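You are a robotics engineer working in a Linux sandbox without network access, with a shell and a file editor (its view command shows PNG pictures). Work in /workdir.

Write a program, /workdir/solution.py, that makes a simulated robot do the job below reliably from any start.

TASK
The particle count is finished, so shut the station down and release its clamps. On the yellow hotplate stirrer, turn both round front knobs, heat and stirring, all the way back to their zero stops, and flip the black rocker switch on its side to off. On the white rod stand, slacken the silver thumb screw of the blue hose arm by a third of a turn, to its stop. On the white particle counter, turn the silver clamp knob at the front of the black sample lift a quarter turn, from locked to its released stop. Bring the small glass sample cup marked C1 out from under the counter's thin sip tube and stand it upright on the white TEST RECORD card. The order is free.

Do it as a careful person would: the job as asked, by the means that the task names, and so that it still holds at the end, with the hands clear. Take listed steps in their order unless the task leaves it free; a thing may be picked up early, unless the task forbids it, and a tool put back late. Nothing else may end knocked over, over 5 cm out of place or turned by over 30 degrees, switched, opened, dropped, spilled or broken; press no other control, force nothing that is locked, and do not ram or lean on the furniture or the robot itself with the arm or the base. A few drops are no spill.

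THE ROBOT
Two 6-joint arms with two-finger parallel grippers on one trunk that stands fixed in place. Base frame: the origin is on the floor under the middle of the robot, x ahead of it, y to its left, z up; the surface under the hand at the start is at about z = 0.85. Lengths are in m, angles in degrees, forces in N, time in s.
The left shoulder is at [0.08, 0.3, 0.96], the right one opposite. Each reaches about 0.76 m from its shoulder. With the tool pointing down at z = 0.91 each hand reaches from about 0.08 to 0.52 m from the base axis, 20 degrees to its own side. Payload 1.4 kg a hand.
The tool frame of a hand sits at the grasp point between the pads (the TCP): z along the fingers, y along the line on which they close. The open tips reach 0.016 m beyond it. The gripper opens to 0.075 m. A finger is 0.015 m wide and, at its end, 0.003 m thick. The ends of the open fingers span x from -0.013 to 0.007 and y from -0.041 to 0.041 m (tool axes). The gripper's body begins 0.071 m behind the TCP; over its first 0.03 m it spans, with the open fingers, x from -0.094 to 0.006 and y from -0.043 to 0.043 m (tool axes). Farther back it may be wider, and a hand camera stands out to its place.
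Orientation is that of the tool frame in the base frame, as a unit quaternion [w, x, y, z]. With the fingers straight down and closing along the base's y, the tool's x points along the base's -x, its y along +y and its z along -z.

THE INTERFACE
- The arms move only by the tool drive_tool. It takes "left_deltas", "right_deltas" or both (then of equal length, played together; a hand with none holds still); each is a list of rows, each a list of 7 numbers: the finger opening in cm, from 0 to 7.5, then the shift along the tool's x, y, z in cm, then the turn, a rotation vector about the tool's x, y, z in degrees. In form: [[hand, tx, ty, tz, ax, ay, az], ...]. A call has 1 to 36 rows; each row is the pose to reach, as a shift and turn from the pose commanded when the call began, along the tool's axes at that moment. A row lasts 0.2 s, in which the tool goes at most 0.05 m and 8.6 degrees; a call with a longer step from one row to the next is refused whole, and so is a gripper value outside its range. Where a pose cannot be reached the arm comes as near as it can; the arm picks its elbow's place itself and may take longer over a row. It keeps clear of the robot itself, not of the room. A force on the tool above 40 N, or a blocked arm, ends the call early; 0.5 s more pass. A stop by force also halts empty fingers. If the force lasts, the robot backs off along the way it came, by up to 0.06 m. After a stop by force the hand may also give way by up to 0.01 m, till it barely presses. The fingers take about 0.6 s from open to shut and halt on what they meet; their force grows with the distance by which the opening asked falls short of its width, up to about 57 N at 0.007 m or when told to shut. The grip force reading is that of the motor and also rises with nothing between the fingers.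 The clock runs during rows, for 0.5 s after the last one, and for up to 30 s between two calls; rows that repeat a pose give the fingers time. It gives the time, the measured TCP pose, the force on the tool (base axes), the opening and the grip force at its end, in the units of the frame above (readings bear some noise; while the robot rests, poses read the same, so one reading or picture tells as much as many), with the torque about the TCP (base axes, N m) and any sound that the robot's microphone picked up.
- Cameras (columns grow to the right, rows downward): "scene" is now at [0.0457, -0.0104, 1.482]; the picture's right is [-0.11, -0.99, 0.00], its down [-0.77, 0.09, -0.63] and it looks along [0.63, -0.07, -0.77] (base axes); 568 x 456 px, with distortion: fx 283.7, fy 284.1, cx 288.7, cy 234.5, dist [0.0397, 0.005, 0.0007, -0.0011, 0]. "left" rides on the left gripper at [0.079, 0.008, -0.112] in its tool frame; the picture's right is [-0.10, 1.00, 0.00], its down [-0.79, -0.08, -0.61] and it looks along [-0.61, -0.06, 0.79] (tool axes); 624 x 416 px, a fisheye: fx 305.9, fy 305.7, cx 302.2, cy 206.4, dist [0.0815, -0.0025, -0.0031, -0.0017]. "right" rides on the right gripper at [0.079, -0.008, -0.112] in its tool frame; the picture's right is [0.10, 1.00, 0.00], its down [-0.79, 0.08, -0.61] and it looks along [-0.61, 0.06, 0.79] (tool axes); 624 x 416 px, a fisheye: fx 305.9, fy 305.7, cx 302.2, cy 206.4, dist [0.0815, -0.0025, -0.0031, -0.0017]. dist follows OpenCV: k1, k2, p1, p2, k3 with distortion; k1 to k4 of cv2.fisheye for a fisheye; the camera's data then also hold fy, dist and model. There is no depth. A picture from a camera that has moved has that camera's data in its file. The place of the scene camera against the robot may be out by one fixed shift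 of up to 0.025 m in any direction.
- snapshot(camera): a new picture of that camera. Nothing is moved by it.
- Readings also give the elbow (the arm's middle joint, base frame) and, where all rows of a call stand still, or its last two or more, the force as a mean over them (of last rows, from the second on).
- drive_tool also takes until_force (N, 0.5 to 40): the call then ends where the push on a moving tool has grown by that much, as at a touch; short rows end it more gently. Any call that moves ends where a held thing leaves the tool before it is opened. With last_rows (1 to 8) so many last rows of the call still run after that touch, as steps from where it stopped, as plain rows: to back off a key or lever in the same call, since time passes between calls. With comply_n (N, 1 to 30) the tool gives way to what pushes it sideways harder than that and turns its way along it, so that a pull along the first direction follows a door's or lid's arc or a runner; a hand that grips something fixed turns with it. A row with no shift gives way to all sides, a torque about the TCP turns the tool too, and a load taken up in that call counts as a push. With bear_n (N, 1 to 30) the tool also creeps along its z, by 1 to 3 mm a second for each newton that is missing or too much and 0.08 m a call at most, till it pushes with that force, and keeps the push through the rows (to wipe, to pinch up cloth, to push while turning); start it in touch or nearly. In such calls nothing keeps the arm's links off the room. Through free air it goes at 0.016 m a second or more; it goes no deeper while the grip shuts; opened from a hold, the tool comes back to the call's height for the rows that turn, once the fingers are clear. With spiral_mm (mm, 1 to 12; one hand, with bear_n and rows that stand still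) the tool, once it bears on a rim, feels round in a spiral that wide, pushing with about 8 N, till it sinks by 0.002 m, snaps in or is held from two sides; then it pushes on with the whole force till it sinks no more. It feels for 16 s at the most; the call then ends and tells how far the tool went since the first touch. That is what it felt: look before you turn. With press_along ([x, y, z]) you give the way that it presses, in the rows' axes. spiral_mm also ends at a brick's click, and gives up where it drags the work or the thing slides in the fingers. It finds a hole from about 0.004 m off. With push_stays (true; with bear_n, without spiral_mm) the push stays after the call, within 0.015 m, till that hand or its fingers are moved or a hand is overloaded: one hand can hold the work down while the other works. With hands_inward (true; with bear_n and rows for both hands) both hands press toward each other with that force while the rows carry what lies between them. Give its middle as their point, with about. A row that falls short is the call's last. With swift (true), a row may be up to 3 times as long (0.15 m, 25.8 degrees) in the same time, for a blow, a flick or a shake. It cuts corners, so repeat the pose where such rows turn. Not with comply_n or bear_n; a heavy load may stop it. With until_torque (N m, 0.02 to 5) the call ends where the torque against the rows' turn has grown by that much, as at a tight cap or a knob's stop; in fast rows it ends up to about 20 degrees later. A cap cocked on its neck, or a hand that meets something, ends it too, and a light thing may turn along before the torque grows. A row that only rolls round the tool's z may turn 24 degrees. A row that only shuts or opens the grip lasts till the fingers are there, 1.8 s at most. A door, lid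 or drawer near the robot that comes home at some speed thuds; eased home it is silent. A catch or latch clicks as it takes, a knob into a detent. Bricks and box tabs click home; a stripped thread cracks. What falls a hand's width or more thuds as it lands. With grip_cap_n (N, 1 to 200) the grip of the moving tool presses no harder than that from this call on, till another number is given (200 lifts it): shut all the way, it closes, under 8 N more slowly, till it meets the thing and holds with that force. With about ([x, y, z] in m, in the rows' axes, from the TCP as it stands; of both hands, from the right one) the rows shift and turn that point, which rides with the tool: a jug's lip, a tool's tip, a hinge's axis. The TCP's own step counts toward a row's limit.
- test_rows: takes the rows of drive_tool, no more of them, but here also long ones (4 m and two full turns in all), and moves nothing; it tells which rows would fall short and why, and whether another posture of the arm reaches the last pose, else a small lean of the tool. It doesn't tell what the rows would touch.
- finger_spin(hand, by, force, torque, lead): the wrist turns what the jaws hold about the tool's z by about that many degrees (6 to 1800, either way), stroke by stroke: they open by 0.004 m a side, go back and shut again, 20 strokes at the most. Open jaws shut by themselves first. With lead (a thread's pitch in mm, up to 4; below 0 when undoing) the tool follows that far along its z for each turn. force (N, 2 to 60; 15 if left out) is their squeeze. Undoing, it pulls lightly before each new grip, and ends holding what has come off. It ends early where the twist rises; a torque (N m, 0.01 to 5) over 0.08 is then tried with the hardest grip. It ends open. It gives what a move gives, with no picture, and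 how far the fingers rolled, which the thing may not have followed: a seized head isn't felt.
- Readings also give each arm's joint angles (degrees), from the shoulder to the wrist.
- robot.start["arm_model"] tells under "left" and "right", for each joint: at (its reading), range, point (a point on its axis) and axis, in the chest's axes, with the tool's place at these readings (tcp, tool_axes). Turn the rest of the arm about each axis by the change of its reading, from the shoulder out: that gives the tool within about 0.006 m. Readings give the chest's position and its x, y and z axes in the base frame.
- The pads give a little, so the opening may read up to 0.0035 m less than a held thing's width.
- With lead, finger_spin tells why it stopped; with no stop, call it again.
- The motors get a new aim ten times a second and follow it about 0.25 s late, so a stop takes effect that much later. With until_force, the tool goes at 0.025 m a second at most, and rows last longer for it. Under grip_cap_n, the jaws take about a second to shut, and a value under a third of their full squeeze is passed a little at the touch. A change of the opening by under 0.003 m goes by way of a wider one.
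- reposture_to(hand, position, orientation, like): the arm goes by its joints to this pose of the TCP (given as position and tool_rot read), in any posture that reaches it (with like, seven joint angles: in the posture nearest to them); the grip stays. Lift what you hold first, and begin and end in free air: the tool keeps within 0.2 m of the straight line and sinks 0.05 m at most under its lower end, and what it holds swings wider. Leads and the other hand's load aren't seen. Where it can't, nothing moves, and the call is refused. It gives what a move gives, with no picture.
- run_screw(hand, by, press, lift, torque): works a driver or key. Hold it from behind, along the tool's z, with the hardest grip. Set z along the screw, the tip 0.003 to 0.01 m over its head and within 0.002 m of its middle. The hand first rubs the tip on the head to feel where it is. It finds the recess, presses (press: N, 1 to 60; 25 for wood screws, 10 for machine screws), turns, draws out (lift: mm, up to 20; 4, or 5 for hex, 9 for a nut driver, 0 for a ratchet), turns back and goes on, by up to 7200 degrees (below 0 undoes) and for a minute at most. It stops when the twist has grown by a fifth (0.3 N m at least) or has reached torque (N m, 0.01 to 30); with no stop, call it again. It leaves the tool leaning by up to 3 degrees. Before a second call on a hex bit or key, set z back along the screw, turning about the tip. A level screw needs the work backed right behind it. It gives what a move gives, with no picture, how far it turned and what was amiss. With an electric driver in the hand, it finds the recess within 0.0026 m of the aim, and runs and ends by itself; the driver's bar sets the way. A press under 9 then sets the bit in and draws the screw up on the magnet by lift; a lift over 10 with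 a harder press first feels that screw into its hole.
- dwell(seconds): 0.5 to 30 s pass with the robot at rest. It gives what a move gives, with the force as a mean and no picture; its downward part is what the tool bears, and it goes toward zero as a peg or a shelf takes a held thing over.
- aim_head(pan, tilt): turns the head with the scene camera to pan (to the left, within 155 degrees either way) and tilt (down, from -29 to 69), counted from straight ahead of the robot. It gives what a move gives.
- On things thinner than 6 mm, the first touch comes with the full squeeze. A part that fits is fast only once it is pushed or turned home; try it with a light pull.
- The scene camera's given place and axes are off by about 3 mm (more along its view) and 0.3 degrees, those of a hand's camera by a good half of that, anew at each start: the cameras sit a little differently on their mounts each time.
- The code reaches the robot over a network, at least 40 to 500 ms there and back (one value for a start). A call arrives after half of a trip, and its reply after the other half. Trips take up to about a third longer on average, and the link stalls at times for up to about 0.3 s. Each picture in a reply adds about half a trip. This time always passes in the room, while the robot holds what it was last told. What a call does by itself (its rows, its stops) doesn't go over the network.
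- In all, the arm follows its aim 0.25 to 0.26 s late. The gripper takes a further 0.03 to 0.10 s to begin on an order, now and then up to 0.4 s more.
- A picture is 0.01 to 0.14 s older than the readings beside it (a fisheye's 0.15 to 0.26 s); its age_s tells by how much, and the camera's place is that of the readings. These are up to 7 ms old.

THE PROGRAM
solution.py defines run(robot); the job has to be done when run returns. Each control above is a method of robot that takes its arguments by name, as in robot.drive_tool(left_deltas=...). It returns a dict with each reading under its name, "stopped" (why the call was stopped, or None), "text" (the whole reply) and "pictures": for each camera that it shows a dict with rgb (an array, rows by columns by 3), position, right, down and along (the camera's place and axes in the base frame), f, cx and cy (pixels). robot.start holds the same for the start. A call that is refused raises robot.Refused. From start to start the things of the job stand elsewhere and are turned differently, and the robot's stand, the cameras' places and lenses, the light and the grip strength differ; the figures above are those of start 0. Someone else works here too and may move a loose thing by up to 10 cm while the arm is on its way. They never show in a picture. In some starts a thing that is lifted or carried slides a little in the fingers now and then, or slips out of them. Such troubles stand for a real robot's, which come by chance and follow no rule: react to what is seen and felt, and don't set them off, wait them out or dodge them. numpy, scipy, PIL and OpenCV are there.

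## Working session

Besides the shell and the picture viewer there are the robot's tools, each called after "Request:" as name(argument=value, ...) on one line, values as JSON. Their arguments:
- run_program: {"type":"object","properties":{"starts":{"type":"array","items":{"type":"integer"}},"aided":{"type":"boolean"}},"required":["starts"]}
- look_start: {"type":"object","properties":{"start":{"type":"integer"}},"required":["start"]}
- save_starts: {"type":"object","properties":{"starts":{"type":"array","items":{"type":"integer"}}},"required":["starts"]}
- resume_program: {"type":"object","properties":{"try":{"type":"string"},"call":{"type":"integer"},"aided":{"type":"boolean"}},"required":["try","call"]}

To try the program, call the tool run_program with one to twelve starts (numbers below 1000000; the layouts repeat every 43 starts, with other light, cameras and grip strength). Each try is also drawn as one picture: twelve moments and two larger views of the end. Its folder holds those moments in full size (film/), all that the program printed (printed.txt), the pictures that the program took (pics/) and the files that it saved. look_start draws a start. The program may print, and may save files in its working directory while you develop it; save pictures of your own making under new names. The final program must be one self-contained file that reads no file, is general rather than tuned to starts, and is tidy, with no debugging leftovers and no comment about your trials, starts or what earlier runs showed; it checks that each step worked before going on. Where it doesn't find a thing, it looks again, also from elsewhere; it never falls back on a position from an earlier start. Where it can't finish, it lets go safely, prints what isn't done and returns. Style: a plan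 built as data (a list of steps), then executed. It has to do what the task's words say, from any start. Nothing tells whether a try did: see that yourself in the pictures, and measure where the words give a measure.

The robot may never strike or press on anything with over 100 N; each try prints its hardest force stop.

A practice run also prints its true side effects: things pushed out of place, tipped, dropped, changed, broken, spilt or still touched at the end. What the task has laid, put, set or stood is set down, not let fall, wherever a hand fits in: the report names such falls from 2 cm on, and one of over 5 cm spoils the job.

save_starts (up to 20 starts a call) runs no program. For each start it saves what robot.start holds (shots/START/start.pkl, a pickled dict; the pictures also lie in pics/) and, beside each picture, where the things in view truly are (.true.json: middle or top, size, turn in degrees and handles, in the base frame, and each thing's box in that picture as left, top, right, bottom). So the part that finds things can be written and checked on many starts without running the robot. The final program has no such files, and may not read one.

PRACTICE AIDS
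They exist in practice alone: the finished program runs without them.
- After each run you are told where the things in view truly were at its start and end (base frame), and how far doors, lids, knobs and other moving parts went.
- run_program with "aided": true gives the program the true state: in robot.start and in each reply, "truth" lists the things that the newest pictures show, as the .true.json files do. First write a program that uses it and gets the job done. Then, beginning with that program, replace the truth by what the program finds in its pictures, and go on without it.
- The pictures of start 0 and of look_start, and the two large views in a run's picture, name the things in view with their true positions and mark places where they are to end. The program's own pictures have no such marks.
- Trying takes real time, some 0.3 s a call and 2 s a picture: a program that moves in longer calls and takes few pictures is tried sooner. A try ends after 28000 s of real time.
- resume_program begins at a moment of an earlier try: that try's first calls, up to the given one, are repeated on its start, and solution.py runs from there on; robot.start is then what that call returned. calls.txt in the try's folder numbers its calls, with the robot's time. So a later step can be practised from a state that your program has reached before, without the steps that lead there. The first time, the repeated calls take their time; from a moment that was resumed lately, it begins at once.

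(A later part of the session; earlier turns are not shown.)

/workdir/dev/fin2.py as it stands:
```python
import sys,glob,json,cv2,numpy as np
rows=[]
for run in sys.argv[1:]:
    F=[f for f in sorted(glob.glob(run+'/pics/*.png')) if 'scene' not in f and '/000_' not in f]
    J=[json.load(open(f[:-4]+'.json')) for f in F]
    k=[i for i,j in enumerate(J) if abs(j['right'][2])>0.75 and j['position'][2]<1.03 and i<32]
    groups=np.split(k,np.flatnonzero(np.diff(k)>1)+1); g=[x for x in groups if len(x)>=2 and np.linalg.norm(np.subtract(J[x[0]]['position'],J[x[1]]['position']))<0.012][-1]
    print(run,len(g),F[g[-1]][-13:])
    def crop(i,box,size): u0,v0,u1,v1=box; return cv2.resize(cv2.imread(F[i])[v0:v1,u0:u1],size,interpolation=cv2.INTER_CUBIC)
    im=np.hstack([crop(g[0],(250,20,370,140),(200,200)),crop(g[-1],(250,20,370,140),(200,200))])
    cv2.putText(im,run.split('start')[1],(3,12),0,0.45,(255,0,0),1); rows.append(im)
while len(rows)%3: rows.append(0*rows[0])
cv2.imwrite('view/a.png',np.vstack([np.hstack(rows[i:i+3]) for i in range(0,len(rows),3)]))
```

```bash
cd /workdir && cmp solution.py dev/clean_043.py && echo same && wc -c runs/044_*/printed.txt && python dev/fin2.py runs/044_* && ls runs/044_start5012 && wc -l runs/044_start5012/calls.txt
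```

```text
same
0 runs/044_start4991/printed.txt
0 runs/044_start4992/printed.txt
0 runs/044_start4997/printed.txt
0 runs/044_start4999/printed.txt
0 runs/044_start5001/printed.txt
0 runs/044_start5007/printed.txt
0 runs/044_start5009/printed.txt
0 runs/044_start5012/printed.txt
0 runs/044_start5014/printed.txt
0 runs/044_start5021/printed.txt
0 runs/044_start5023/printed.txt
0 runs/044_start5025/printed.txt
0 total
runs/044_start4991 4 /109_left.png
runs/044_start4992 4 /090_left.png
runs/044_start4997 4 /118_left.png
runs/044_start4999 4 /095_left.png
runs/044_start5001 4 /099_left.png
runs/044_start5007 4 /091_left.png
runs/044_start5009 6 /127_left.png
runs/044_start5012 4 /098_left.png
runs/044_start5014 6 /106_left.png
runs/044_start5021 6 /138_left.png
runs/044_start5023 4 /097_left.png
runs/044_start5025 4 /154_left.png
calls.txt
film
film.png
pics
printed.txt
solution.py
296 runs/044_start5012/calls.txt
```

View /workdir/view/a.png

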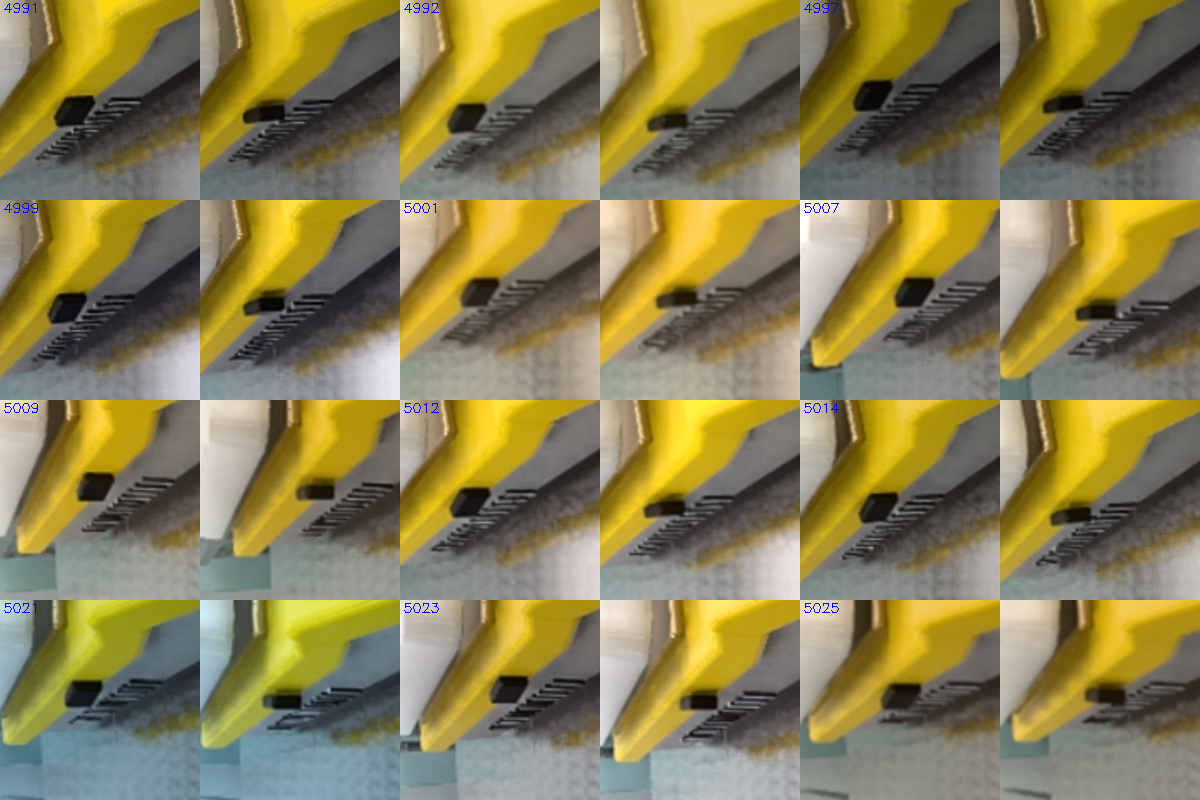

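```bash
cd /workdir && cut -c1-220 runs/044_start5012/calls.txt | head -20; grep -n -i "stop\|force" runs/044_start5012/calls.txt | cut -c1-200 | head -40
```

```text
1 1.6 s drive_tool
2 3.2 s drive_tool
3 6.4 s drive_tool
4 9.4 s drive_tool
5 10.4 s dwell
6 10.5 s snapshot
7 16.2 s drive_tool
8 17.2 s dwell
9 17.3 s snapshot
10 22.8 s drive_tool
11 23.8 s dwell
12 23.9 s snapshot
13 26.2 s drive_tool
14 27.3 s dwell
15 27.4 s snapshot
16 29.4 s drive_tool
17 30.8 s drive_tool
18 31.8 s drive_tool
19 34.8 s drive_tool
20 41.1 s drive_tool
```

View /workdir/runs/044_start5012/film.png

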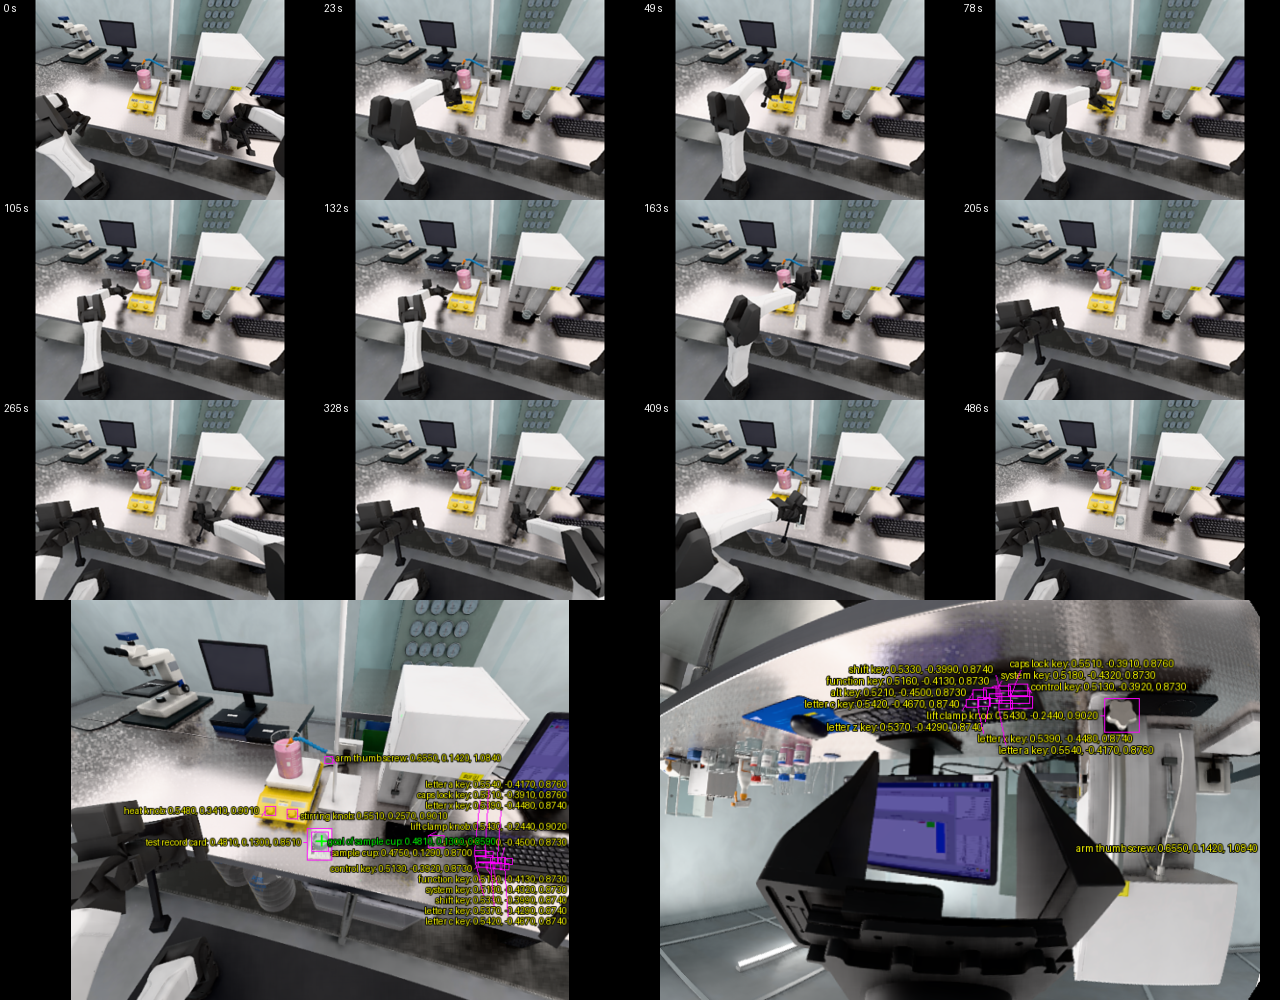

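```bash
cd /workdir && cat dev/mk.sh && cat dev/spy.py && cat dev/sm.py && wc -l src/*.py && awk '{printf "%s|", $0} END {print ""}' runs/044_start5012/calls.txt | sed 's/ s / /g; s/drive_tool/D/g; s/snapshot/S/g; s/dwell/w/g'
```

```text
cd /workdir; cat src/*.py > solution.py; python -m pyflakes solution.py 2>/dev/null; [ "$1" = clean ] || cat dev/spy.py >> solution.py; python -c "import solution"; rm -rf __pycache__; wc -l solution.py


# ---- development logging
import pickle, traceback, time
LOG = []
TRUTH = {}
def _where(n=4):
    return '>'.join(x.name for x in traceback.extract_stack()[:-2] if x.filename == __file__ and x.name not in ('run', 'attempt', 'move', 'follow', 'call', 'g', '<genexpr>', '<lambda>', '_obs', '_follow', '_say', 'command', '_where'))[-60:]
class Spy:
    def __init__(s, r): s.r = r; s.start = r.start; s.Refused = r.Refused; s.n = 0; s.last = r.start
    def __getattr__(s, k):
        f = getattr(s.r, k)
        def g(**kw):
            out = f(**kw); s.n += 1
            for t in out.get('truth') or []: TRUTH[t['name']] = t
            e = dict(kind=k, n=s.n, kw=kw, out={a: b for a, b in out.items() if a != 'pictures'}, where=_where())
            if k == 'snapshot': e['reading'] = s.last
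            else: s.last = e['out']
            if out.get('stopped'): print('STOPPED', s.n, out['stopped'])
            for l in out.get('text', '').split('\n'):
                if 'sound' in l or 'heard' in l or 'short' in l: print('  !', s.n, l)
            LOG.append(e); return out
        return g
def _say(self, point=None):
    print('%3d %6.1f %s %-40s lag %s rot %s el %.0f op %.1f F %s z %.4f' % (self.cell.robot.n, self.cell.reading['time'], self.side[0], _where()[-40:], np.round(1000 * (self.lag if point is None else self.pose[:3, 3] - point), 1), np.round(rotvec(inverse(self.aim) @ self.pose), 1), self.joints[2], 1000 * self.read('opening'), self.read('wrist_force'), self.pose[2, 3]))
_m0, _t0 = Hand.move, Hand.trim
def _follow(self, postures, **kw):
    _m0(self, postures, **kw); _say(self)
def _obs(self, point, tolerance):
    n = self.cell.robot.n
    try: _t0(self, point, tolerance)
    finally:
        if self.cell.robot.n > n: print('    trimmed x%d' % (self.cell.robot.n - n), np.round(1000 * (self.pose[:3, 3] - point), 1))
Hand.move, Hand.trim = _follow, _obs
_fe0 = fit_edges
def fit_edges(picture, edges, pivot, guesses, covariance):
    t = time.process_time(); f = _fe0(picture, edges, pivot, guesses, covariance)
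    name = [n for n, m in MODELS.items() if m.pivot == pivot][0]; m = MODELS[name]
    ok = f.share > (m.near_share if picture.fisheye else m.far_share) and f.support > LEAST_SUPPORT
    print('%3d   FIT %s %s %s %.2f %3.0f m2 %.1f step %s n %d %.1fs' % (SPY.n, picture.camera, name, 'ok' if ok else 'BAD', f.share, f.support, f.step @ inverse(covariance) @ f.step, np.round(f.step * [1000, 1000, 1000, 1, 1, 1], 1), len(np.reshape(guesses, (-1, 4, 4))), time.process_time() - t))
    LOG.append(dict(kind='fit', n=SPY.n, name=name, ok=ok, frame=picture.frame, pose=moved(f.guess, pivot, f.step), share=f.share, support=f.support, covariance=covariance, guesses=guesses, star=CELL.belief.star_turned, camera=picture.camera))
    return f
def _wrap(name):
    f0 = globals()[name]
    def g(*a, **k):
        t = time.process_time(); r = f0(*a, **k)
        if isinstance(r, Stroke): d = '%s %.0f lean %.0f' % (r.hand.side, r.degrees, np.degrees(np.arccos(r.grasp[2, 2])))
        elif isinstance(r, Press): d = '%s %s' % (r.hand.side, np.round(r.touch[:3, 2], 2))
        elif isinstance(r, Haul): d = '%s %s op %.3f card %s cup in C %s' % (r.hand.side, np.round(r.grasp[:3, 2], 2), r.opening, r.to_card, np.round(carry(inverse(CELL.pose('counter')), CELL.pose('cup')[:3, 3]), 3))
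        elif name == 'turn_dial': d = '%s %.1f %s' % (a[1].name, r[0], r[1])
        elif name == 'cup_is_on_card': d = '%s %s' % (r, np.round(1000 * carry(inverse(CELL.pose('card')), CELL.pose('cup')[:3, 3]), 1))
        elif name == 'tap': d = '%s(%s)' % (r, TRUTH.get('stirrer power switch', {}).get('now'))
        elif name == 'find_rocker': d = '%s(%s) %s' % (r[0], TRUTH.get('stirrer power switch', {}).get('now'), np.round(1000 * r[1][1:], 1))
        else: d = r
        print('%3d   RES %s %s %.1fs' % (SPY.n, name, d, time.process_time() - t)); return r
    globals()[name] = g
for _n in ('pointer_angle', 'displays_lit', 'star_angle', 'turn_dial', 'plan_stroke', 'plan_press', 'tap', 'find_rocker', 'plan_haul', 'cup_is_on_card'): _wrap(_n)
def _ti(self, *a):
    Exception.__init__(self, *a); print('%3d   TROUBLE %s @ %s' % (SPY.n, a[0], _where()))
Trouble.__init__ = _ti
_ci = Cell.__init__
def _cell(self, robot):
    global CELL
    CELL = self; _ci(self, robot)
Cell.__init__ = _cell
_run = run
def run(robot):
    global SPY
    SPY = Spy(robot); LOG.clear()
    try:
        _run(SPY); CELL.picture()
        for side in SIDES: print('ARM', side, np.round(CELL.belief.mean[CELL.belief.part[side]][:12] * np.r_[[1000] * 3, [1] * 9], 1))
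    finally: pickle.dump(LOG, open('log.pkl', 'wb')); print(' ' * 2500)
# compact summary of runs
import pickle,sys,re,numpy as np
for run in sys.argv[1:]:
    L=pickle.load(open(run+'/log.pkl','rb')); txt=open(run+'/printed.txt').read().split('\n'); H=[]
    for e in L:
        if e['kind']!='fit':
            for t in e['out'].get('truth') or []:
                if 'switch' in t['name'] and (not H or abs(H[-1][1]-t['now'])>0.6): H.append((e['n'],t['now']))
    print('==',run,'switch',H)
    out=[]
    for l in txt:
        l=re.sub(' +',' ',l.strip())
        if re.search('TROUBLE|STOPPED|Not |^! |Traceback|Error',l): out.append('\n   '+l[:150]+'\n  ')
        elif 'BAD' in l: p=l.split(); out.append('[%s %s BAD %s]'%(p[0],p[3],p[5]))
        elif 'RES' in l and 'plan_stroke' not in l and 'plan_press' not in l:
            p=l.split(); a=re.sub(r'(\d\.\d)\d{3,}',r'\1',' '.join(p[3:-1]))
            if p[2]=='plan_haul': a=a[0]+(' card' if 'True' in a else ' detour')
            out.append('%s:%s %s;'%(p[0],{'pointer_angle':'ptr','turn_dial':'','press_switch':'press','tap':'tap','displays_lit':'lit','cup_is_on_card':'on','star_angle':'star','plan_haul':'haul'}[p[2]],a.replace('True','T').replace('False','F').replace(' knob','')))
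    print('  ',' '.join(out))
    lag=[(np.abs(np.array(m.group(2).split(),float)).max(),int(m.group(1))) for l in txt if 'settle>glide' in l for m in [re.search(r'^ *(\d+) .*lag \[([^\]]*)\]',l)]]
    tr=[int(m.group(1)) for l in txt for m in [re.search(r'trimmed x(\d+)',l)] if m]
    print('   worst settle lags',[(float(a),b) for a,b in sorted(lag)[::-1][:3]],'trims',sorted(tr)[::-1][:4])
   99 src/a_geom.py
  129 src/b_arm.py
   89 src/c_things.py
  290 src/d1_fit.py
  129 src/d2_models.py
  131 src/d3_belief.py
   90 src/d4_read.py
  222 src/e_hand.py
  256 src/f_plans.py
  132 src/g_cell.py
  282 src/h_steps.py
   43 src/z_run.py
 1892 total
1 1.6 D|2 3.2 D|3 6.4 D|4 9.4 D|5 10.4 w|6 10.5 S|7 16.2 D|8 17.2 w|9 17.3 S|10 22.8 D|11 23.8 w|12 23.9 S|13 26.2 D|14 27.3 w|15 27.4 S|16 29.4 D|17 30.8 D|18 31.8 D|19 34.8 D|20 41.1 D|21 42.5 D|22 43.9 D|23 45.7 D|24 49.1 D|25 50.2 w|26 50.3 S|27 52.6 D|28 53.6 w|29 53.7 S|30 58.4 D|31 59.5 w|32 59.5 S|33 62.1 D|34 63.2 w|35 63.2 S|36 65.1 D|37 66.5 D|38 67.5 D|39 70.5 D|40 77.8 D|41 79.2 D|42 80.5 D|43 82.3 D|44 86.0 D|45 87.1 w|46 87.1 S|47 93.2 D|48 94.3 w|49 94.4 S|50 96.2 D|51 97.9 D|52 99.3 D|53 101.0 D|54 103.2 D|55 104.6 D|56 106.2 D|57 107.4 D|58 108.4 D|59 109.8 D|60 111.6 D|61 113.8 D|62 115.1 D|63 116.7 D|64 118.5 D|65 119.6 w|66 119.6 S|67 121.0 D|68 122.1 w|69 122.2 S|70 124.0 D|71 125.6 D|72 127.0 D|73 128.8 D|74 131.0 D|75 132.4 D|76 134.0 D|77 135.8 D|78 136.9 w|79 136.9 S|80 142.7 D|81 143.7 w|82 143.8 S|83 147.8 D|84 148.8 w|85 148.9 S|86 153.0 D|87 154.0 w|88 154.1 S|89 156.2 D|90 157.2 w|91 157.3 S|92 158.8 D|93 160.2 D|94 163.0 D|95 169.2 D|96 170.2 D|97 171.2 D|98 172.1 D|99 173.1 D|100 174.1 D|101 175.1 D|102 176.0 D|103 177.0 D|104 178.0 D|105 179.0 D|106 180.0 D|107 180.9 D|108 181.9 D|109 182.9 D|110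 183.9 D|111 184.9 D|112 185.9 D|113 186.9 D|114 187.8 D|115 188.8 D|116 189.8 D|117 190.8 D|118 192.2 D|119 193.6 D|120 195.3 D|121 199.0 D|122 200.1 w|123 200.2 S|124 204.6 D|125 207.8 D|126 208.9 w|127 208.9 S|128 213.4 D|129 214.6 w|130 214.7 S|131 223.4 D|132 224.4 w|133 224.5 S|134 227.1 D|135 228.2 w|136 228.3 S|137 231.0 D|138 232.4 D|139 233.5 D|140 234.5 D|141 235.4 D|142 236.4 D|143 237.4 D|144 238.5 D|145 239.5 D|146 240.5 D|147 241.4 D|148 242.5 D|149 245.0 D|150 246.1 w|151 246.1 S|152 250.6 D|153 254.2 D|154 255.3 w|155 255.3 S|156 260.7 D|157 264.5 D|158 265.6 w|159 265.7 S|160 268.5 D|161 269.6 w|162 269.6 S|163 271.9 D|164 273.3 D|165 274.2 D|166 275.2 D|167 276.2 D|168 277.2 D|169 278.2 D|170 279.2 D|171 280.4 D|172 281.4 D|173 283.9 D|174 285.0 w|175 285.0 S|176 289.4 D|177 293.3 D|178 294.3 w|179 294.4 S|180 299.9 D|181 303.7 D|182 304.8 w|183 304.9 S|184 307.5 D|185 308.6 w|186 308.7 S|187 311.0 D|188 312.0 D|189 313.0 D|190 314.4 D|191 315.3 D|192 316.3 D|193 317.3 D|194 320.3 D|195 321.3 D|196 322.9 D|197 324.1 D|198 325.0 D|199 326.6 D|200 328.0 D|201 329.8 D|202 331.9 D|203 332.9 w|204 333.0 S|205 337.8 D|206 341.4 D|207 342.5 w|208 342.5 S|209 347.8 D|210 351.5 D|211 352.5 w|212 352.6 S|213 355.3 D|214 356.4 w|215 356.4 S|216 358.7 D|217 360.1 D|218 363.2 D|219 364.2 D|220 366.2 D|221 367.2 D|222 368.4 D|223 369.4 D|224 371.4 D|225 373.3 D|226 375.3 D|227 377.3 D|228 378.4 w|229 378.5 S|230 380.4 D|231 381.3 D|232 382.3 D|233 383.3 D|234 384.3 D|235 385.3 D|236 386.2 D|237 387.2 D|238 388.2 D|239 389.2 D|240 390.2 D|241 391.1 D|242 392.1 D|243 393.1 D|244 394.1 D|245 395.1 D|246 396.4 D|247 397.8 D|248 399.6 D|249 405.3 D|250 408.5 D|251 409.6 w|252 409.6 S|253 412.6 D|254 413.7 w|255 413.8 S|256 419.1 D|257 422.7 D|258 423.8 w|259 423.9 S|260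 426.0 D|261 427.1 w|262 427.1 S|263 428.7 D|264 430.1 D|265 432.9 D|266 437.1 D|267 438.4 D|268 439.8 D|269 441.6 D|270 443.7 D|271 444.8 w|272 444.9 S|273 448.5 D|274 449.6 w|275 449.6 S|276 451.8 D|277 452.9 w|278 453.0 S|279 454.5 D|280 455.9 D|281 458.9 D|282 460.7 D|283 462.1 D|284 463.5 D|285 465.2 D|286 467.2 D|287 468.2 w|288 468.3 S|289 472.6 D|290 475.8 D|291 476.9 w|292 477.0 S|293 480.1 D|294 481.1 w|295 481.2 S|296 485.7 D|
```

```bash
cd /workdir && sh dev/mk.sh && cat src/e_hand.py src/h_steps.py src/z_run.py
```

```text
1965 solution.py
# ---------------------------------------------------------------- moving an arm

FOLDED = np.array([[-30.0, 125.0, 60.0], [-10.0, 100.0, 60.0], [-30.0, 105.0, 30.0]])
ROWS_PER_CALL = 32
MOST_NUDGES = 10
# Degrees by which the joints give way to one N m.
SOFTNESS = np.array([0.7, 0.7, 0.7, 1.4, 5.7, 5.7])


def drag(q):
    """Friction leaves each joint this many degrees behind its command, in the way it last moved.
    The shoulder's grows with the weight that it holds out."""
    slants = np.radians(np.cumsum(q[..., 1:4], -1) - [0, FOREARM_BEND, 0])
    load = np.maximum(np.sin(slants) @ [0.43, 0.28, 0.13], 0.3)
    return np.array([0.22, 0.15, 0.42, 0.25, 0.2, 0.15]) + load[..., None] * np.eye(6)[1]


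def joint_line(start, end, step):
    count = int(np.abs(end - start).max() / step) + 1
    return start + np.linspace(0, 1, count + 1)[:, None] * (end - start)


def find_route(arm, start, end, opening, solids, wanted_gap):
    """Postures between which straight joint moves keep the arm clear; None if there are none."""
    gaps = np.minimum(wanted_gap, arm.clearance([start, end], opening, solids) - 0.003)

    def retreats(q):
        poses = [shift(0, 0, up) @ drawn_back(arm.tool(q), back)
                 for up, back in ((0, 0.06), (0.06, 0), (0.06, 0.08), (0.14, 0.08))]
        found = np.r_[arm.joints(poses), [[q[0], *fold, 0, q[5] * k] for fold in FOLDED for k in (1, 0)]]
        return [q] + list(found[joint_room(found) > 0])

    def clear(a, b):
        line = joint_line(a, b, 3.0)
        from_ends = [np.abs(line - q).max(1) for q in (start, end)]
        need = np.min([gap + 0.0006 * np.maximum(far - 6, 0) for gap, far in zip(gaps, from_ends)], axis=0)
        return (arm.clearance(line, opening, solids) >= np.minimum(need, wanted_gap)).all()

    outs = [q for q in retreats(start) if clear(start, q)]
    ins = [q for q in retreats(end) if clear(q, end)]
    routes = [np.array([start, a, b, end]) for a in outs for b in ins]
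    for route in sorted(routes, key=lambda r: np.linalg.norm(np.diff(r, axis=0), axis=1).sum()):
        if clear(route[1], route[2]):
            return [b for a, b in zip(route, route[1:]) if np.any(a != b)]


class Hand:
    """One arm. Poses are those believed true; postures are joint angles as the motors have them.

    `target` is the posture in which the arm is expected to rest under the present command.
    """

    def __init__(self, cell, side):
        self.cell, self.side = cell, side
        self.motors = Arm(side)
        self.target = self.joints
        self.way = np.zeros(6)
        self.grip = FULL_OPENING
        self.has_seen = set()

    def read(self, name):
        return self.cell.reading[f"{self.side}_{name}"]

    @property
    def arm(self):
        return self.cell.belief.arm(self.side)

    @property
    def reported(self):
        w, x, y, z = self.read("tool_rot")
        return shift(self.read("position")) @ turn(Rotation.from_quat([x, y, z, w]).as_rotvec(degrees=True))

    @property
    def joints(self):
        return self.motors.joints(self.reported)

    @property
    def pose(self):
        return self.arm.tool(self.joints)

    @property
    def aim(self):
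        return self.arm.tool(self.target)

    @property
    def lag(self):
        """Where the tool is, seen from where it is aimed (base axes)."""
        return self.pose[:3, 3] - self.aim[:3, 3]

    @property
    def levers(self):
        """How far the tool goes for one degree of each joint."""
        return (self.arm.tool(self.joints + 0.01 * np.eye(6)) - self.pose)[:, :3, 3] / 0.01

    def holds(self, width):
        return abs(self.read("opening") - width) < 0.006

    def command(self, postures, **options):
        """One call that takes the motors' command from the first posture through the others."""
        poses = self.motors.tool(postures)
        steps = inverse(poses[0]) @ poses[1:]
        rows = np.c_[np.full(len(steps), 100 * self.grip), 100 * steps[:, :3, 3], rotvec(steps)]
        self.cell.call("drive_tool", **{f"{self.side}_deltas": rows.tolist()}, **options)
        if self.cell.reading["stopped"]:
            self.target, self.way = self.joints, np.zeros(6)
            raise Trouble(f"the {self.side} arm stopped: {self.cell.reading['stopped']}")

    def move(self, postures, **options):
        """Drive through postures, leading each joint by its friction."""
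        for first in range(0, len(postures), ROWS_PER_CALL):
            q = np.array([self.target, *postures[first:first + ROWS_PER_CALL]])
            ways = [self.way]
            for step in np.diff(q, axis=0):
                ways.append(np.clip(ways[-1] + step / 0.12, -1, 1))
            self.command(q + drag(q) * ways, **options)
            self.target, self.way = q[-1], ways[-1]

    def glide(self, T, step=0.015):
        postures = self.arm.joints([*between(self.aim, T, step), T])
        if joint_room(postures[-1]) < -2:
            raise Trouble(f"the {self.side} arm does not reach so far")
        self.move(postures)

    def swing_to(self, angle, step):
        """Turn the whole arm about its base, to this angle of its first joint."""
        self.move(joint_line(self.target, np.r_[angle, self.target[1:]], step))

    def trim(self, point, tolerance):
        """Nudge the tool to a point. The nudges are damped, since joints that work against
        each other at full stretch would throw it up or down by their friction."""
        tolerance *= max(60 / self.joints[2], 1)
        for count in range(MOST_NUDGES):
            q = self.target = self.joints
            levers, miss = self.levers, point - self.pose[:3, 3]
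            nudge = levers @ np.linalg.solve(levers.T @ levers + 0.004 ** 2 * np.eye(3), miss)
            if np.linalg.norm(nudge @ levers) < tolerance * (1 + count / MOST_NUDGES):
                break
            self.command(q + np.outer([0, 0.5, 1], nudge))
            self.way = np.clip(self.way + (q + nudge - self.joints) / drag(q), -1, 1)
            self.target = self.joints
        if np.linalg.norm(point - self.pose[:3, 3]) > tolerance + 0.005:
            raise Trouble(f"the {self.side} arm does not get to its place")

    def settle(self, T, step=0.015, tolerance=0.0014):
        """Go to T in free air, and take out what the soft joints leave over."""
        self.target = self.joints
        self.glide(T, step)
        self.trim(T[:3, 3], tolerance)

    def travel(self, end):
        """Go to a posture round everything that is known; by a wide berth until the hand's
        camera has shown where the hand truly is."""
        q = self.target = self.joints
        for gap in (0.03, 0.015) if self.has_seen else (0.06, 0.04):
            route = find_route(self.arm, q, end, self.grip, self.cell.solids(), gap)
            if route is not None:
                break
        else:
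            raise Trouble(f"there is no clear way for the {self.side} arm")
        postures = []
        for stop in route:
            line = joint_line(q, stop, 0.5)
            steps = inverse(self.motors.tool(line[:-1])) @ self.motors.tool(line[1:])
            rows = np.cumsum(np.maximum(np.linalg.norm(steps[:, :3, 3], axis=1) / 0.028,
                                        np.linalg.norm(rotvec(steps), axis=1) / 5.3))
            marks = np.linspace(0, rows[-1], int(rows[-1]) + 2)[1:-1]
            postures += [*line[1:][np.searchsorted(rows, marks)], stop, stop]
            q = stop
        self.move(postures)
        self.target = self.joints

    def go_to(self, T):
        self.travel(self.arm.joints(T))

    def park(self, outward=25.0):
        posture = np.array([outward if self.side == "left" else -outward, -48, 128, 50, 0, 0])
        if np.abs(self.joints - posture).max() > 5:
            self.travel(posture)

    def squeeze(self, force):
        self.grip = 0.0
        self.move([self.target] * 6, grip_cap_n=force)

    def push(self, force):
        """Push for a moment on what the tool touches (force in base axes); returns its pose meanwhile."""
        before, self.target = self.target, self.target + SOFTNESS * np.degrees(self.levers @ force)
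        self.command(np.linspace(before, self.target, 9) + drag(before) * self.way)
        pose = self.pose
        self.relax()
        return pose

    def lower_until_it_rests(self, expected_z, step=0.003):
        """Lower what the hand holds until it stops following; the tool should be at about
        `expected_z` then."""
        while self.aim[2, 3] > expected_z - 0.03:
            before = self.pose[2, 3]
            self.glide(shift(0, 0, -step) @ self.aim)
            stalled = before - self.pose[2, 3] < 0.4 * step
            if stalled and (self.pose[2, 3] < expected_z + 0.003 or self.lag[2] > 0.006):
                return
        raise Trouble("what the hand holds finds no rest")

    def relax(self):
        """Bring the command to where the arm is, so that it strains neither way."""
        with suppress(Trouble):
            self.command(np.linspace(self.target + drag(self.target) * self.way, self.joints, 5))
        self.target, self.way = self.joints, np.zeros(6)

    def let_go(self, widest):
        """Take the load off the arm, open the fingers and draw straight back."""
        self.relax()
        self.grip = min(widest, self.read("opening") + 0.024)
        for _ in range(4):
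            with suppress(Trouble):
                self.move([self.target] * 3)
            if self.read("opening") > self.grip - 0.004:
                break
        self.target = self.joints
        postures = self.arm.joints(between(self.aim, drawn_back(self.aim, 0.07), 0.012))
        self.move(postures[np.minimum.accumulate(joint_room(postures)) > -2])


# ---------------------------------------------------------------- finding the devices

def survey(cell):
    """Get the arms out of the way and find the three devices with the head camera."""
    belief = cell.belief
    for hand in cell.hands:
        rise = BENCH_Z + 0.115 - hand.pose[2, 3]
        if rise > 0:
            hand.glide(shift(0, 0, rise) @ hand.aim, step=0.025)
    for picture in cell.overviews():
        for name in [name for name in LANDMARKS if name not in belief.origin]:
            if any(belief.search(picture, name, guesses, standing(0.012, 4))
                   for guesses in landmark_guesses(picture, name)):
                belief.blur(belief.part[name], standing(0.007, 1.2))
        missing = [name for name in LANDMARKS if name not in belief.origin]
        if not missing:
            return
    raise Trouble(f"not found: {', '.join(missing)}")


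def reach(cell, hand, name, offset, opening):
    """Bring the open hand to `offset` on a thing, which is measured twice more on the way in."""
    planned = cell.pose(name) @ offset
    planned_strain = strain(hand.arm.joints(planned))

    def measured():
        cell.measure(hand, name)
        target = cell.pose(name) @ offset
        if (np.linalg.norm(target[:3, 3] - planned[:3, 3]) > 0.012
                or strain(hand.arm.joints(target)) > planned_strain + 8):
            raise Trouble(f"the {name} is not where it was")
        return target

    hand.grip = opening
    hand.go_to(drawn_back(planned, FAR))
    hand.settle(drawn_back(measured(), NEAR), tolerance=0.004)
    target = measured()
    hand.settle(drawn_back(target, 0.7 * NEAR), tolerance=0.002)
    hand.settle(target, step=0.008)


# ---------------------------------------------------------------- turning dials

MOST_STROKES = 6
OVERTURN, LONGEST_STROKE = 15.0, 150.0
STOP_LAG = 1.3


def turn_dial(cell, dial, wanted, sink=0.0):
    """Grip a dial and turn it anticlockwise, then lower it if it is to sink.

    Returns how far the fingers turned and whether they felt a stop.
    """
    stroke = cell.prepared(dial.device, plan_stroke, dial, np.clip(wanted, 25, LONGEST_STROKE), sink)
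    hand, opening = stroke.hand, dial.width + 2 * FINGER_GAP
    reach(cell, hand, dial.device, dial.frame @ stroke.grasp, opening)
    axis = cell.pose(dial.device) @ dial.frame
    held = inverse(hand.pose) @ axis
    try:
        hand.squeeze(dial.squeeze)
        if not hand.holds(dial.width):
            raise Trouble(f"the fingers missed the {dial.name}")
        start = hand.pose
        angles = np.minimum(np.arange(5, stroke.degrees + 10, 5), stroke.degrees)
        poses = axis @ turn(Z, -angles) @ inverse(axis) @ hand.aim
        hand.move(hand.arm.joints(poses))
        turned = -rotvec(hand.pose @ inverse(start)) @ axis[:3, 2]
        if sink:
            hand.lower_until_it_rests(axis[2, 3] - sink + hand.pose[2, 3] - (hand.pose @ held)[2, 3])
        return turned, stroke.degrees - turned > STOP_LAG
    finally:
        if sink:
            cell.belief.lower(dial.device, axis[2, 3] - (hand.pose @ held)[2, 3], sink / 3)
        hand.let_go(opening)


def zero_knob(cell, dial):
    def pointer(picture):
        return pointer_angle(picture, cell.pose("hotplate"), dial)

    left = cell.inspect("hotplate", pointer)
    for _ in range(MOST_STROKES):
        turned, at_stop = turn_dial(cell, dial, left + OVERTURN)
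        driven_home = at_stop or turned > left + OVERTURN / 2
        left = cell.inspect("hotplate", pointer)
        if driven_home and left < 5:
            return
    raise Trouble(f"it still stands at {left:.0f} degrees")


def slacken_screw(cell):
    """Turn the thumb screw to its stop. The hose arm is loose then, and is let down gently."""
    for _ in range(MOST_STROKES):
        still_up = cell.pose("stand")[2, 3] > BENCH_Z - HOSE_ARM_DROP / 2
        turned, at_stop = turn_dial(cell, THUMB_SCREW, THUMB_SCREW.travel + OVERTURN - cell.screw_turned,
                                    sink=HOSE_ARM_DROP * still_up)
        cell.screw_turned += turned
        cell.inspect("stand")
        if cell.screw_turned > THUMB_SCREW.travel + (-8 if at_stop else 2 * OVERTURN):
            return
    raise Trouble("its stop is not reached")


def release_clamp(cell):
    belief, travel = cell.belief, CLAMP_KNOB.travel

    def lobes(picture):
        angle = star_angle(picture, cell.pose("counter"), belief.star_turned)
        return angle - 72 * (angle > travel + 8)

    for _ in range(MOST_STROKES):
        turned, at_stop = turn_dial(cell, CLAMP_KNOB, travel + OVERTURN - belief.star_turned)
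        driven_home = at_stop or belief.star_turned + turned > travel + OVERTURN / 2
        belief.star_turned = min(belief.star_turned + turned, travel)
        belief.star_turned = cell.inspect("counter", lobes)
        if driven_home and belief.star_turned > travel - 4:
            return
    raise Trouble(f"it stands at {belief.star_turned:.0f} degrees")


# ---------------------------------------------------------------- the switch

# Only a short stretch of the rocker tips it right over, so it is tapped at one place after another
# along the line of sight. The push (in the hotplate's axes) goes inward and to the rear.
TAPS = np.linspace(-0.005, 0.0195, 8)
TAP_FORCE = np.array([3.5, -4.5, 0.0])
ROCKER_OVER = -8
# Fingers that slant less reach farther, but would push a rocker that is over a little way back.
MOST_EASING = 8


def tap(hand, hotplate, touch):
    """Swing in to `touch`, push there and swing out; tells whether the fingertips kept their height."""
    for _ in range(3):
        hand.settle(swing(hand.arm, hotplate, PRESS_GAP) @ touch, step=0.008)
        hand.relax()
        if abs(hand.pose[2, 3] - touch[2, 3]) < 0.004:
            break
    outside = hand.target[0]
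    try:
        hand.swing_to(hand.arm.joints(swing(hand.arm, hotplate, -PRESS_GAP) @ hand.aim)[0], step=0.3)
        return abs(hand.push(hotplate[:3, :3] @ TAP_FORCE)[2, 3] - touch[2, 3]) < 0.005
    finally:
        hand.swing_to(outside, step=0.6)


def press_switch(cell, beyond):
    """Find the rocker and tap it, so far beyond its rear end; a tap that slips off is given again.
    Returns the rocker's tilt before and after."""
    press = cell.prepared("hotplate", plan_press)
    hand, hotplate = press.hand, cell.pose("hotplate")
    standoff = hotplate @ shift(SWITCH_BUTTON + SWITCH_STANDOFF) @ press.touch
    hand.grip = 0.0
    hand.go_to(standoff)
    before, offset, sight = find_rocker(cell.picture(hand), hotplate)
    with suppress(Trouble):
        spot = hotplate @ shift(SWITCH_BUTTON + offset + beyond * sight)
        touch = press.at(spot, easing=0 if before < ROCKER_OVER else MOST_EASING)
        hand.settle(swing(hand.arm, hotplate, 2 * PRESS_GAP) @ drawn_back(touch, 0.015), tolerance=0.004)
        if not tap(hand, hotplate, touch):
            tap(hand, hotplate, touch)
    hand.glide(standoff)
    return before, find_rocker(cell.picture(hand), hotplate)[0]


def switch_off(cell):
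    """Tap the rocker until it has been tipped over and pressed home, and the displays are dark."""
    for beyond in TAPS:
        if any(tilt > ROCKER_OVER for tilt in press_switch(cell, beyond)):
            reason = "the rocker is not right over"
        elif cell.inspect("hotplate", lambda picture: displays_lit(picture, cell.pose("hotplate"))):
            reason = "the displays are still lit"
        else:
            return
    raise Trouble(reason)


# ---------------------------------------------------------------- the cup

CUP_SQUEEZE = 14
# The fingers close by more than this when the cup slides down to its rim.
RIM_GIVE = 0.0008
MOST_HAULS = 6
# Places in front of the devices, in the counter's frame, about which the card is looked for.
CARD_SPOTS = [(-0.14, 0.28), (-0.14, 0.14), (-0.14, 0.42), (-0.14, 0.0), (-0.1, 0.56)]


def find_card(cell):
    """Measure the card where it was last, or else look for it along the bench."""
    if "card" in cell.belief.origin:
        with suppress(Trouble):
            return cell.inspect("card")
    for x, y in CARD_SPOTS:
        cell.belief.put("card", cell.pose("counter") @ shift(x, y, 0), CARD_SPREAD)
        with suppress(Trouble):
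            return cell.inspect("card")
    del cell.belief.origin["card"]
    raise Trouble("the card is not found")


def find_cup(cell):
    """Measure the cup where it was last, on the lift's platform, or wherever the head sees it."""
    def cup_nearby(picture):
        if not cell.makes_out(picture, "cup"):
            raise Trouble("the cup is not in view")

    if "cup" in cell.belief.origin:
        with suppress(Trouble):
            return cell.inspect("cup")
    with suppress(Trouble):
        return cell.inspect("counter", cup_nearby)
    for picture in cell.overviews():
        spots = cell.cup_spots(carry(cell.pose("counter"), (-0.1, 0.2, 0)), 0.3)
        if cell.belief.search(picture, "cup", spots, CUP_SPREAD):
            with suppress(Trouble):
                return cell.inspect("cup")
    raise Trouble("the cup is not found")


def carry_cup(cell, hand, grasp, goal):
    """Carry the held cup until it hangs over `goal`, feeling at each stop whether it is still held."""
    _, stops = plan_way(cell, hand, hand.pose @ inverse(grasp), grasp, goal)
    if not stops:
        raise Trouble("there is no clear way for the cup")
    width = hand.read("opening")
    for pose in stops:
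        hand.settle(pose @ grasp, step=0.012, tolerance=0.002)
        if hand.read("opening") < width - RIM_GIVE:
            raise Trouble("the cup has slipped")


def haul_cup(cell, haul):
    """Grip the cup, carry it low to its goal and set it down by feel."""
    hand = haul.hand
    reach(cell, hand, "cup", haul.grasp, haul.opening)
    grasp = inverse(cell.pose("cup")) @ hand.pose
    try:
        hand.squeeze(CUP_SQUEEZE)
        if not hand.holds(2 * CUP_RADIUS):
            raise Trouble("the fingers missed the cup")
        carry_cup(cell, hand, grasp, haul.goal)
        if haul.to_card and cell.makes_out(cell.picture(hand), "card"):
            if np.linalg.norm(card_middle(cell) - haul.goal) > 0.003:
                carry_cup(cell, hand, grasp, card_middle(cell))
    finally:
        with suppress(Trouble):
            if hand.holds(2 * CUP_RADIUS):
                hand.lower_until_it_rests(haul.goal[2] + hand.pose[2, 3] - (hand.pose @ inverse(grasp))[2, 3])
        cup = hand.pose @ inverse(grasp)
        level = PLATFORM_Z if on_platform(cell, cup) else 0
        cell.belief.put("cup", on_bench(*cup[:2, 3], heading(cell.pose("counter"))) @ shift(0, 0, level),
                        CUP_SPREAD)
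        hand.let_go(haul.opening)


def cup_is_on_card(cell):
    cup = cell.pose("cup")
    offset = carry(inverse(cell.pose("card")), cup[:3, 3])[:2]
    return (np.abs(offset) < CARD_HALF - CUP_RADIUS + 0.002).all()


def move_cup(cell):
    reason = "it is not on the card"
    for hauls in range(MOST_HAULS + 1):
        find_cup(cell)
        find_card(cell)
        if cup_is_on_card(cell):
            return
        if hauls < MOST_HAULS:
            try:
                haul_cup(cell, cell.prepared("counter", plan_haul))
            except Trouble as trouble:
                reason = trouble
    raise Trouble(reason)


def clear_hands(cell):
    for hand in cell.hands:
        hand.grip = FULL_OPENING
        hand.park()


# ---------------------------------------------------------------- the job

@dataclass
class Step:
    """One part of the job. The rest is given up if a vital one fails."""
    title: str
    action: callable
    arguments: tuple = ()
    vital: bool = False


PLAN = [
    Step("find the devices", survey, vital=True),
    Step("turn the heat knob to zero", zero_knob, (HEAT_KNOB,)),
    Step("turn the stirring knob to zero", zero_knob, (STIR_KNOB,)),
    Step("switch the hotplate off", switch_off),
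    Step("slacken the thumb screw", slacken_screw),
    Step("stand the cup on the card", move_cup),
    Step("release the lift clamp", release_clamp),
    Step("see that the cup still stands on the card", move_cup),
    Step("clear the hands", clear_hands),
]
TRIES = 6


def attempt(cell, step):
    """Carry out a step, trying again after trouble; tells whether it is done."""
    for _ in range(TRIES):
        try:
            step.action(cell, *step.arguments)
            return True
        except (Trouble, np.linalg.LinAlgError) as trouble:
            reason = trouble
    print(f"Not done: {step.title} ({reason})")
    return False


def run(robot):
    cell = Cell(robot)
    for index, step in enumerate(PLAN):
        if not attempt(cell, step) and step.vital:
            print("Not begun: " + "; ".join(later.title for later in PLAN[index + 1:]))
            return
```

Request:
run_program(starts=[5012], aided=true)

```text
start 5012: the program ran to its end; ended at 395 s after 242 calls; force stops 0; side effects: none; picture: runs/045_start5012/film.png
truly, at the start (base frame, m): heat knob middle [0.548, 0.341, 0.901], turned to 120.0 degrees (shut 0.0, open 270.0); stirring knob middle [0.551, 0.257, 0.901], turned to 135.0 degrees (shut 0.0, open 270.0); stirrer power switch middle [0.675, 0.411, 0.902], turned to 13.0 degrees (shut -13.0, open 13.0); arm thumb screw middle [0.655, 0.142, 1.152], turned to 0.0 degrees (shut 0.0, open 120.0); lift clamp knob middle [0.543, -0.244, 0.902], turned to 0.0 degrees (shut 0.0, open 90.0); sample cup middle [0.587, -0.182, 0.892], turned 13.0 degrees; test record card middle [0.479, 0.128, 0.851], turned 8.0 degrees; system key middle [0.518, -0.432, 0.873], slid to -0.0 (shut 0.0, open 0.003); letter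 z key middle [0.537, -0.429, 0.874], slid to -0.0 (shut 0.0, open 0.003); alt key middle [0.521, -0.45, 0.873], slid to -0.0 (shut 0.0, open 0.003); letter x key middle [0.539, -0.448, 0.874], slid to -0.0 (shut 0.0, open 0.003); sample lift middle [0.584, -0.202, 0.884], slid to -0.0 (shut 0.0, open 0.035); letter c key middle [0.542, -0.467, 0.874], slid to -0.0 (shut 0.0, open 0.003); escape key middle [0.605, -0.377, 0.882], slid to -0.0 (shut 0.0, open 0.003); letter d key middle [0.559, -0.455, 0.876], slid to -0.0 (shut 0.0, open 0.003); letter e key middle [0.577, -0.448, 0.878], slid to -0.0 (shut 0.0, open 0.003)
truly, at the end (base frame, m): heat knob middle [0.548, 0.341, 0.901], turned to 0.0 degrees (shut 0.0, open 270.0); stirring knob middle [0.551, 0.257, 0.901], turned to 0.0 degrees (shut 0.0, open 270.0); arm thumb screw middle [0.655, 0.142, 1.084], turned to 120.0 degrees (shut 0.0, open 120.0); lift clamp knob middle [0.543, -0.244, 0.902], turned to 90.0 degrees (shut 0.0, open 90.0); sample cup middle [0.48, 0.128, 0.87], turned 11.0 degrees; test record card middle [0.48, 0.129, 0.851], turned 8.0 degrees; control key middle [0.513, -0.392, 0.873], slid to -0.0 (shut 0.0, open 0.003); function key middle [0.516, -0.413, 0.873], slid to -0.0 (shut 0.0, open 0.003); system key middle [0.518, -0.432, 0.873], slid to -0.0 (shut 0.0, open 0.003); alt key middle [0.521, -0.45, 0.873], slid to -0.0 (shut 0.0, open 0.003); shift key middle [0.533, -0.399, 0.874], slid to -0.0 (shut 0.0, open 0.003); letter z key middle [0.537, -0.429, 0.874], slid to -0.0 (shut 0.0, open 0.003); letter x key middle [0.539, -0.448, 0.874], slid to -0.0 (shut 0.0, open 0.003); caps lock key middle [0.551, -0.391, 0.876], slid to -0.0 (shut 0.0, open 0.003); letter c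 key middle [0.542, -0.467, 0.874], slid to -0.0 (shut 0.0, open 0.003); letter a key middle [0.554, -0.417, 0.876], slid to -0.0 (shut 0.0, open 0.003)
truly, parts that move: heat knob turns from 0 (shut) to 270 (open) degrees: 120 at the start, -0 to 120.1 on the way, 0 at the end; stirring knob turns from 0 (shut) to 270 (open) degrees: 135 at the start, -0 to 135 on the way, 0 at the end; stirrer power switch turns from -13 (shut) to 13 (open) degrees: 13 at the start, -13 to 13 on the way, -13 at the end; arm thumb screw turns from 0 (shut) to 120 (open) degrees: 0 at the start, 0 to 120 on the way, 120 at the end; lift clamp knob turns from 0 (shut) to 90 (open) degrees: 0 at the start, 0 to 90 on the way, 90 at the end; system key slides from 0 (shut) to 3 (open) mm: -0 at the start, -0 to -0 on the way, -0 at the end; letter z key slides from 0 (shut) to 3 (open) mm: -0 at the start, -0 to -0 on the way, -0 at the end; alt key slides from 0 (shut) to 3 (open) mm: -0 at the start, -0 to -0 on the way, -0 at the end
```

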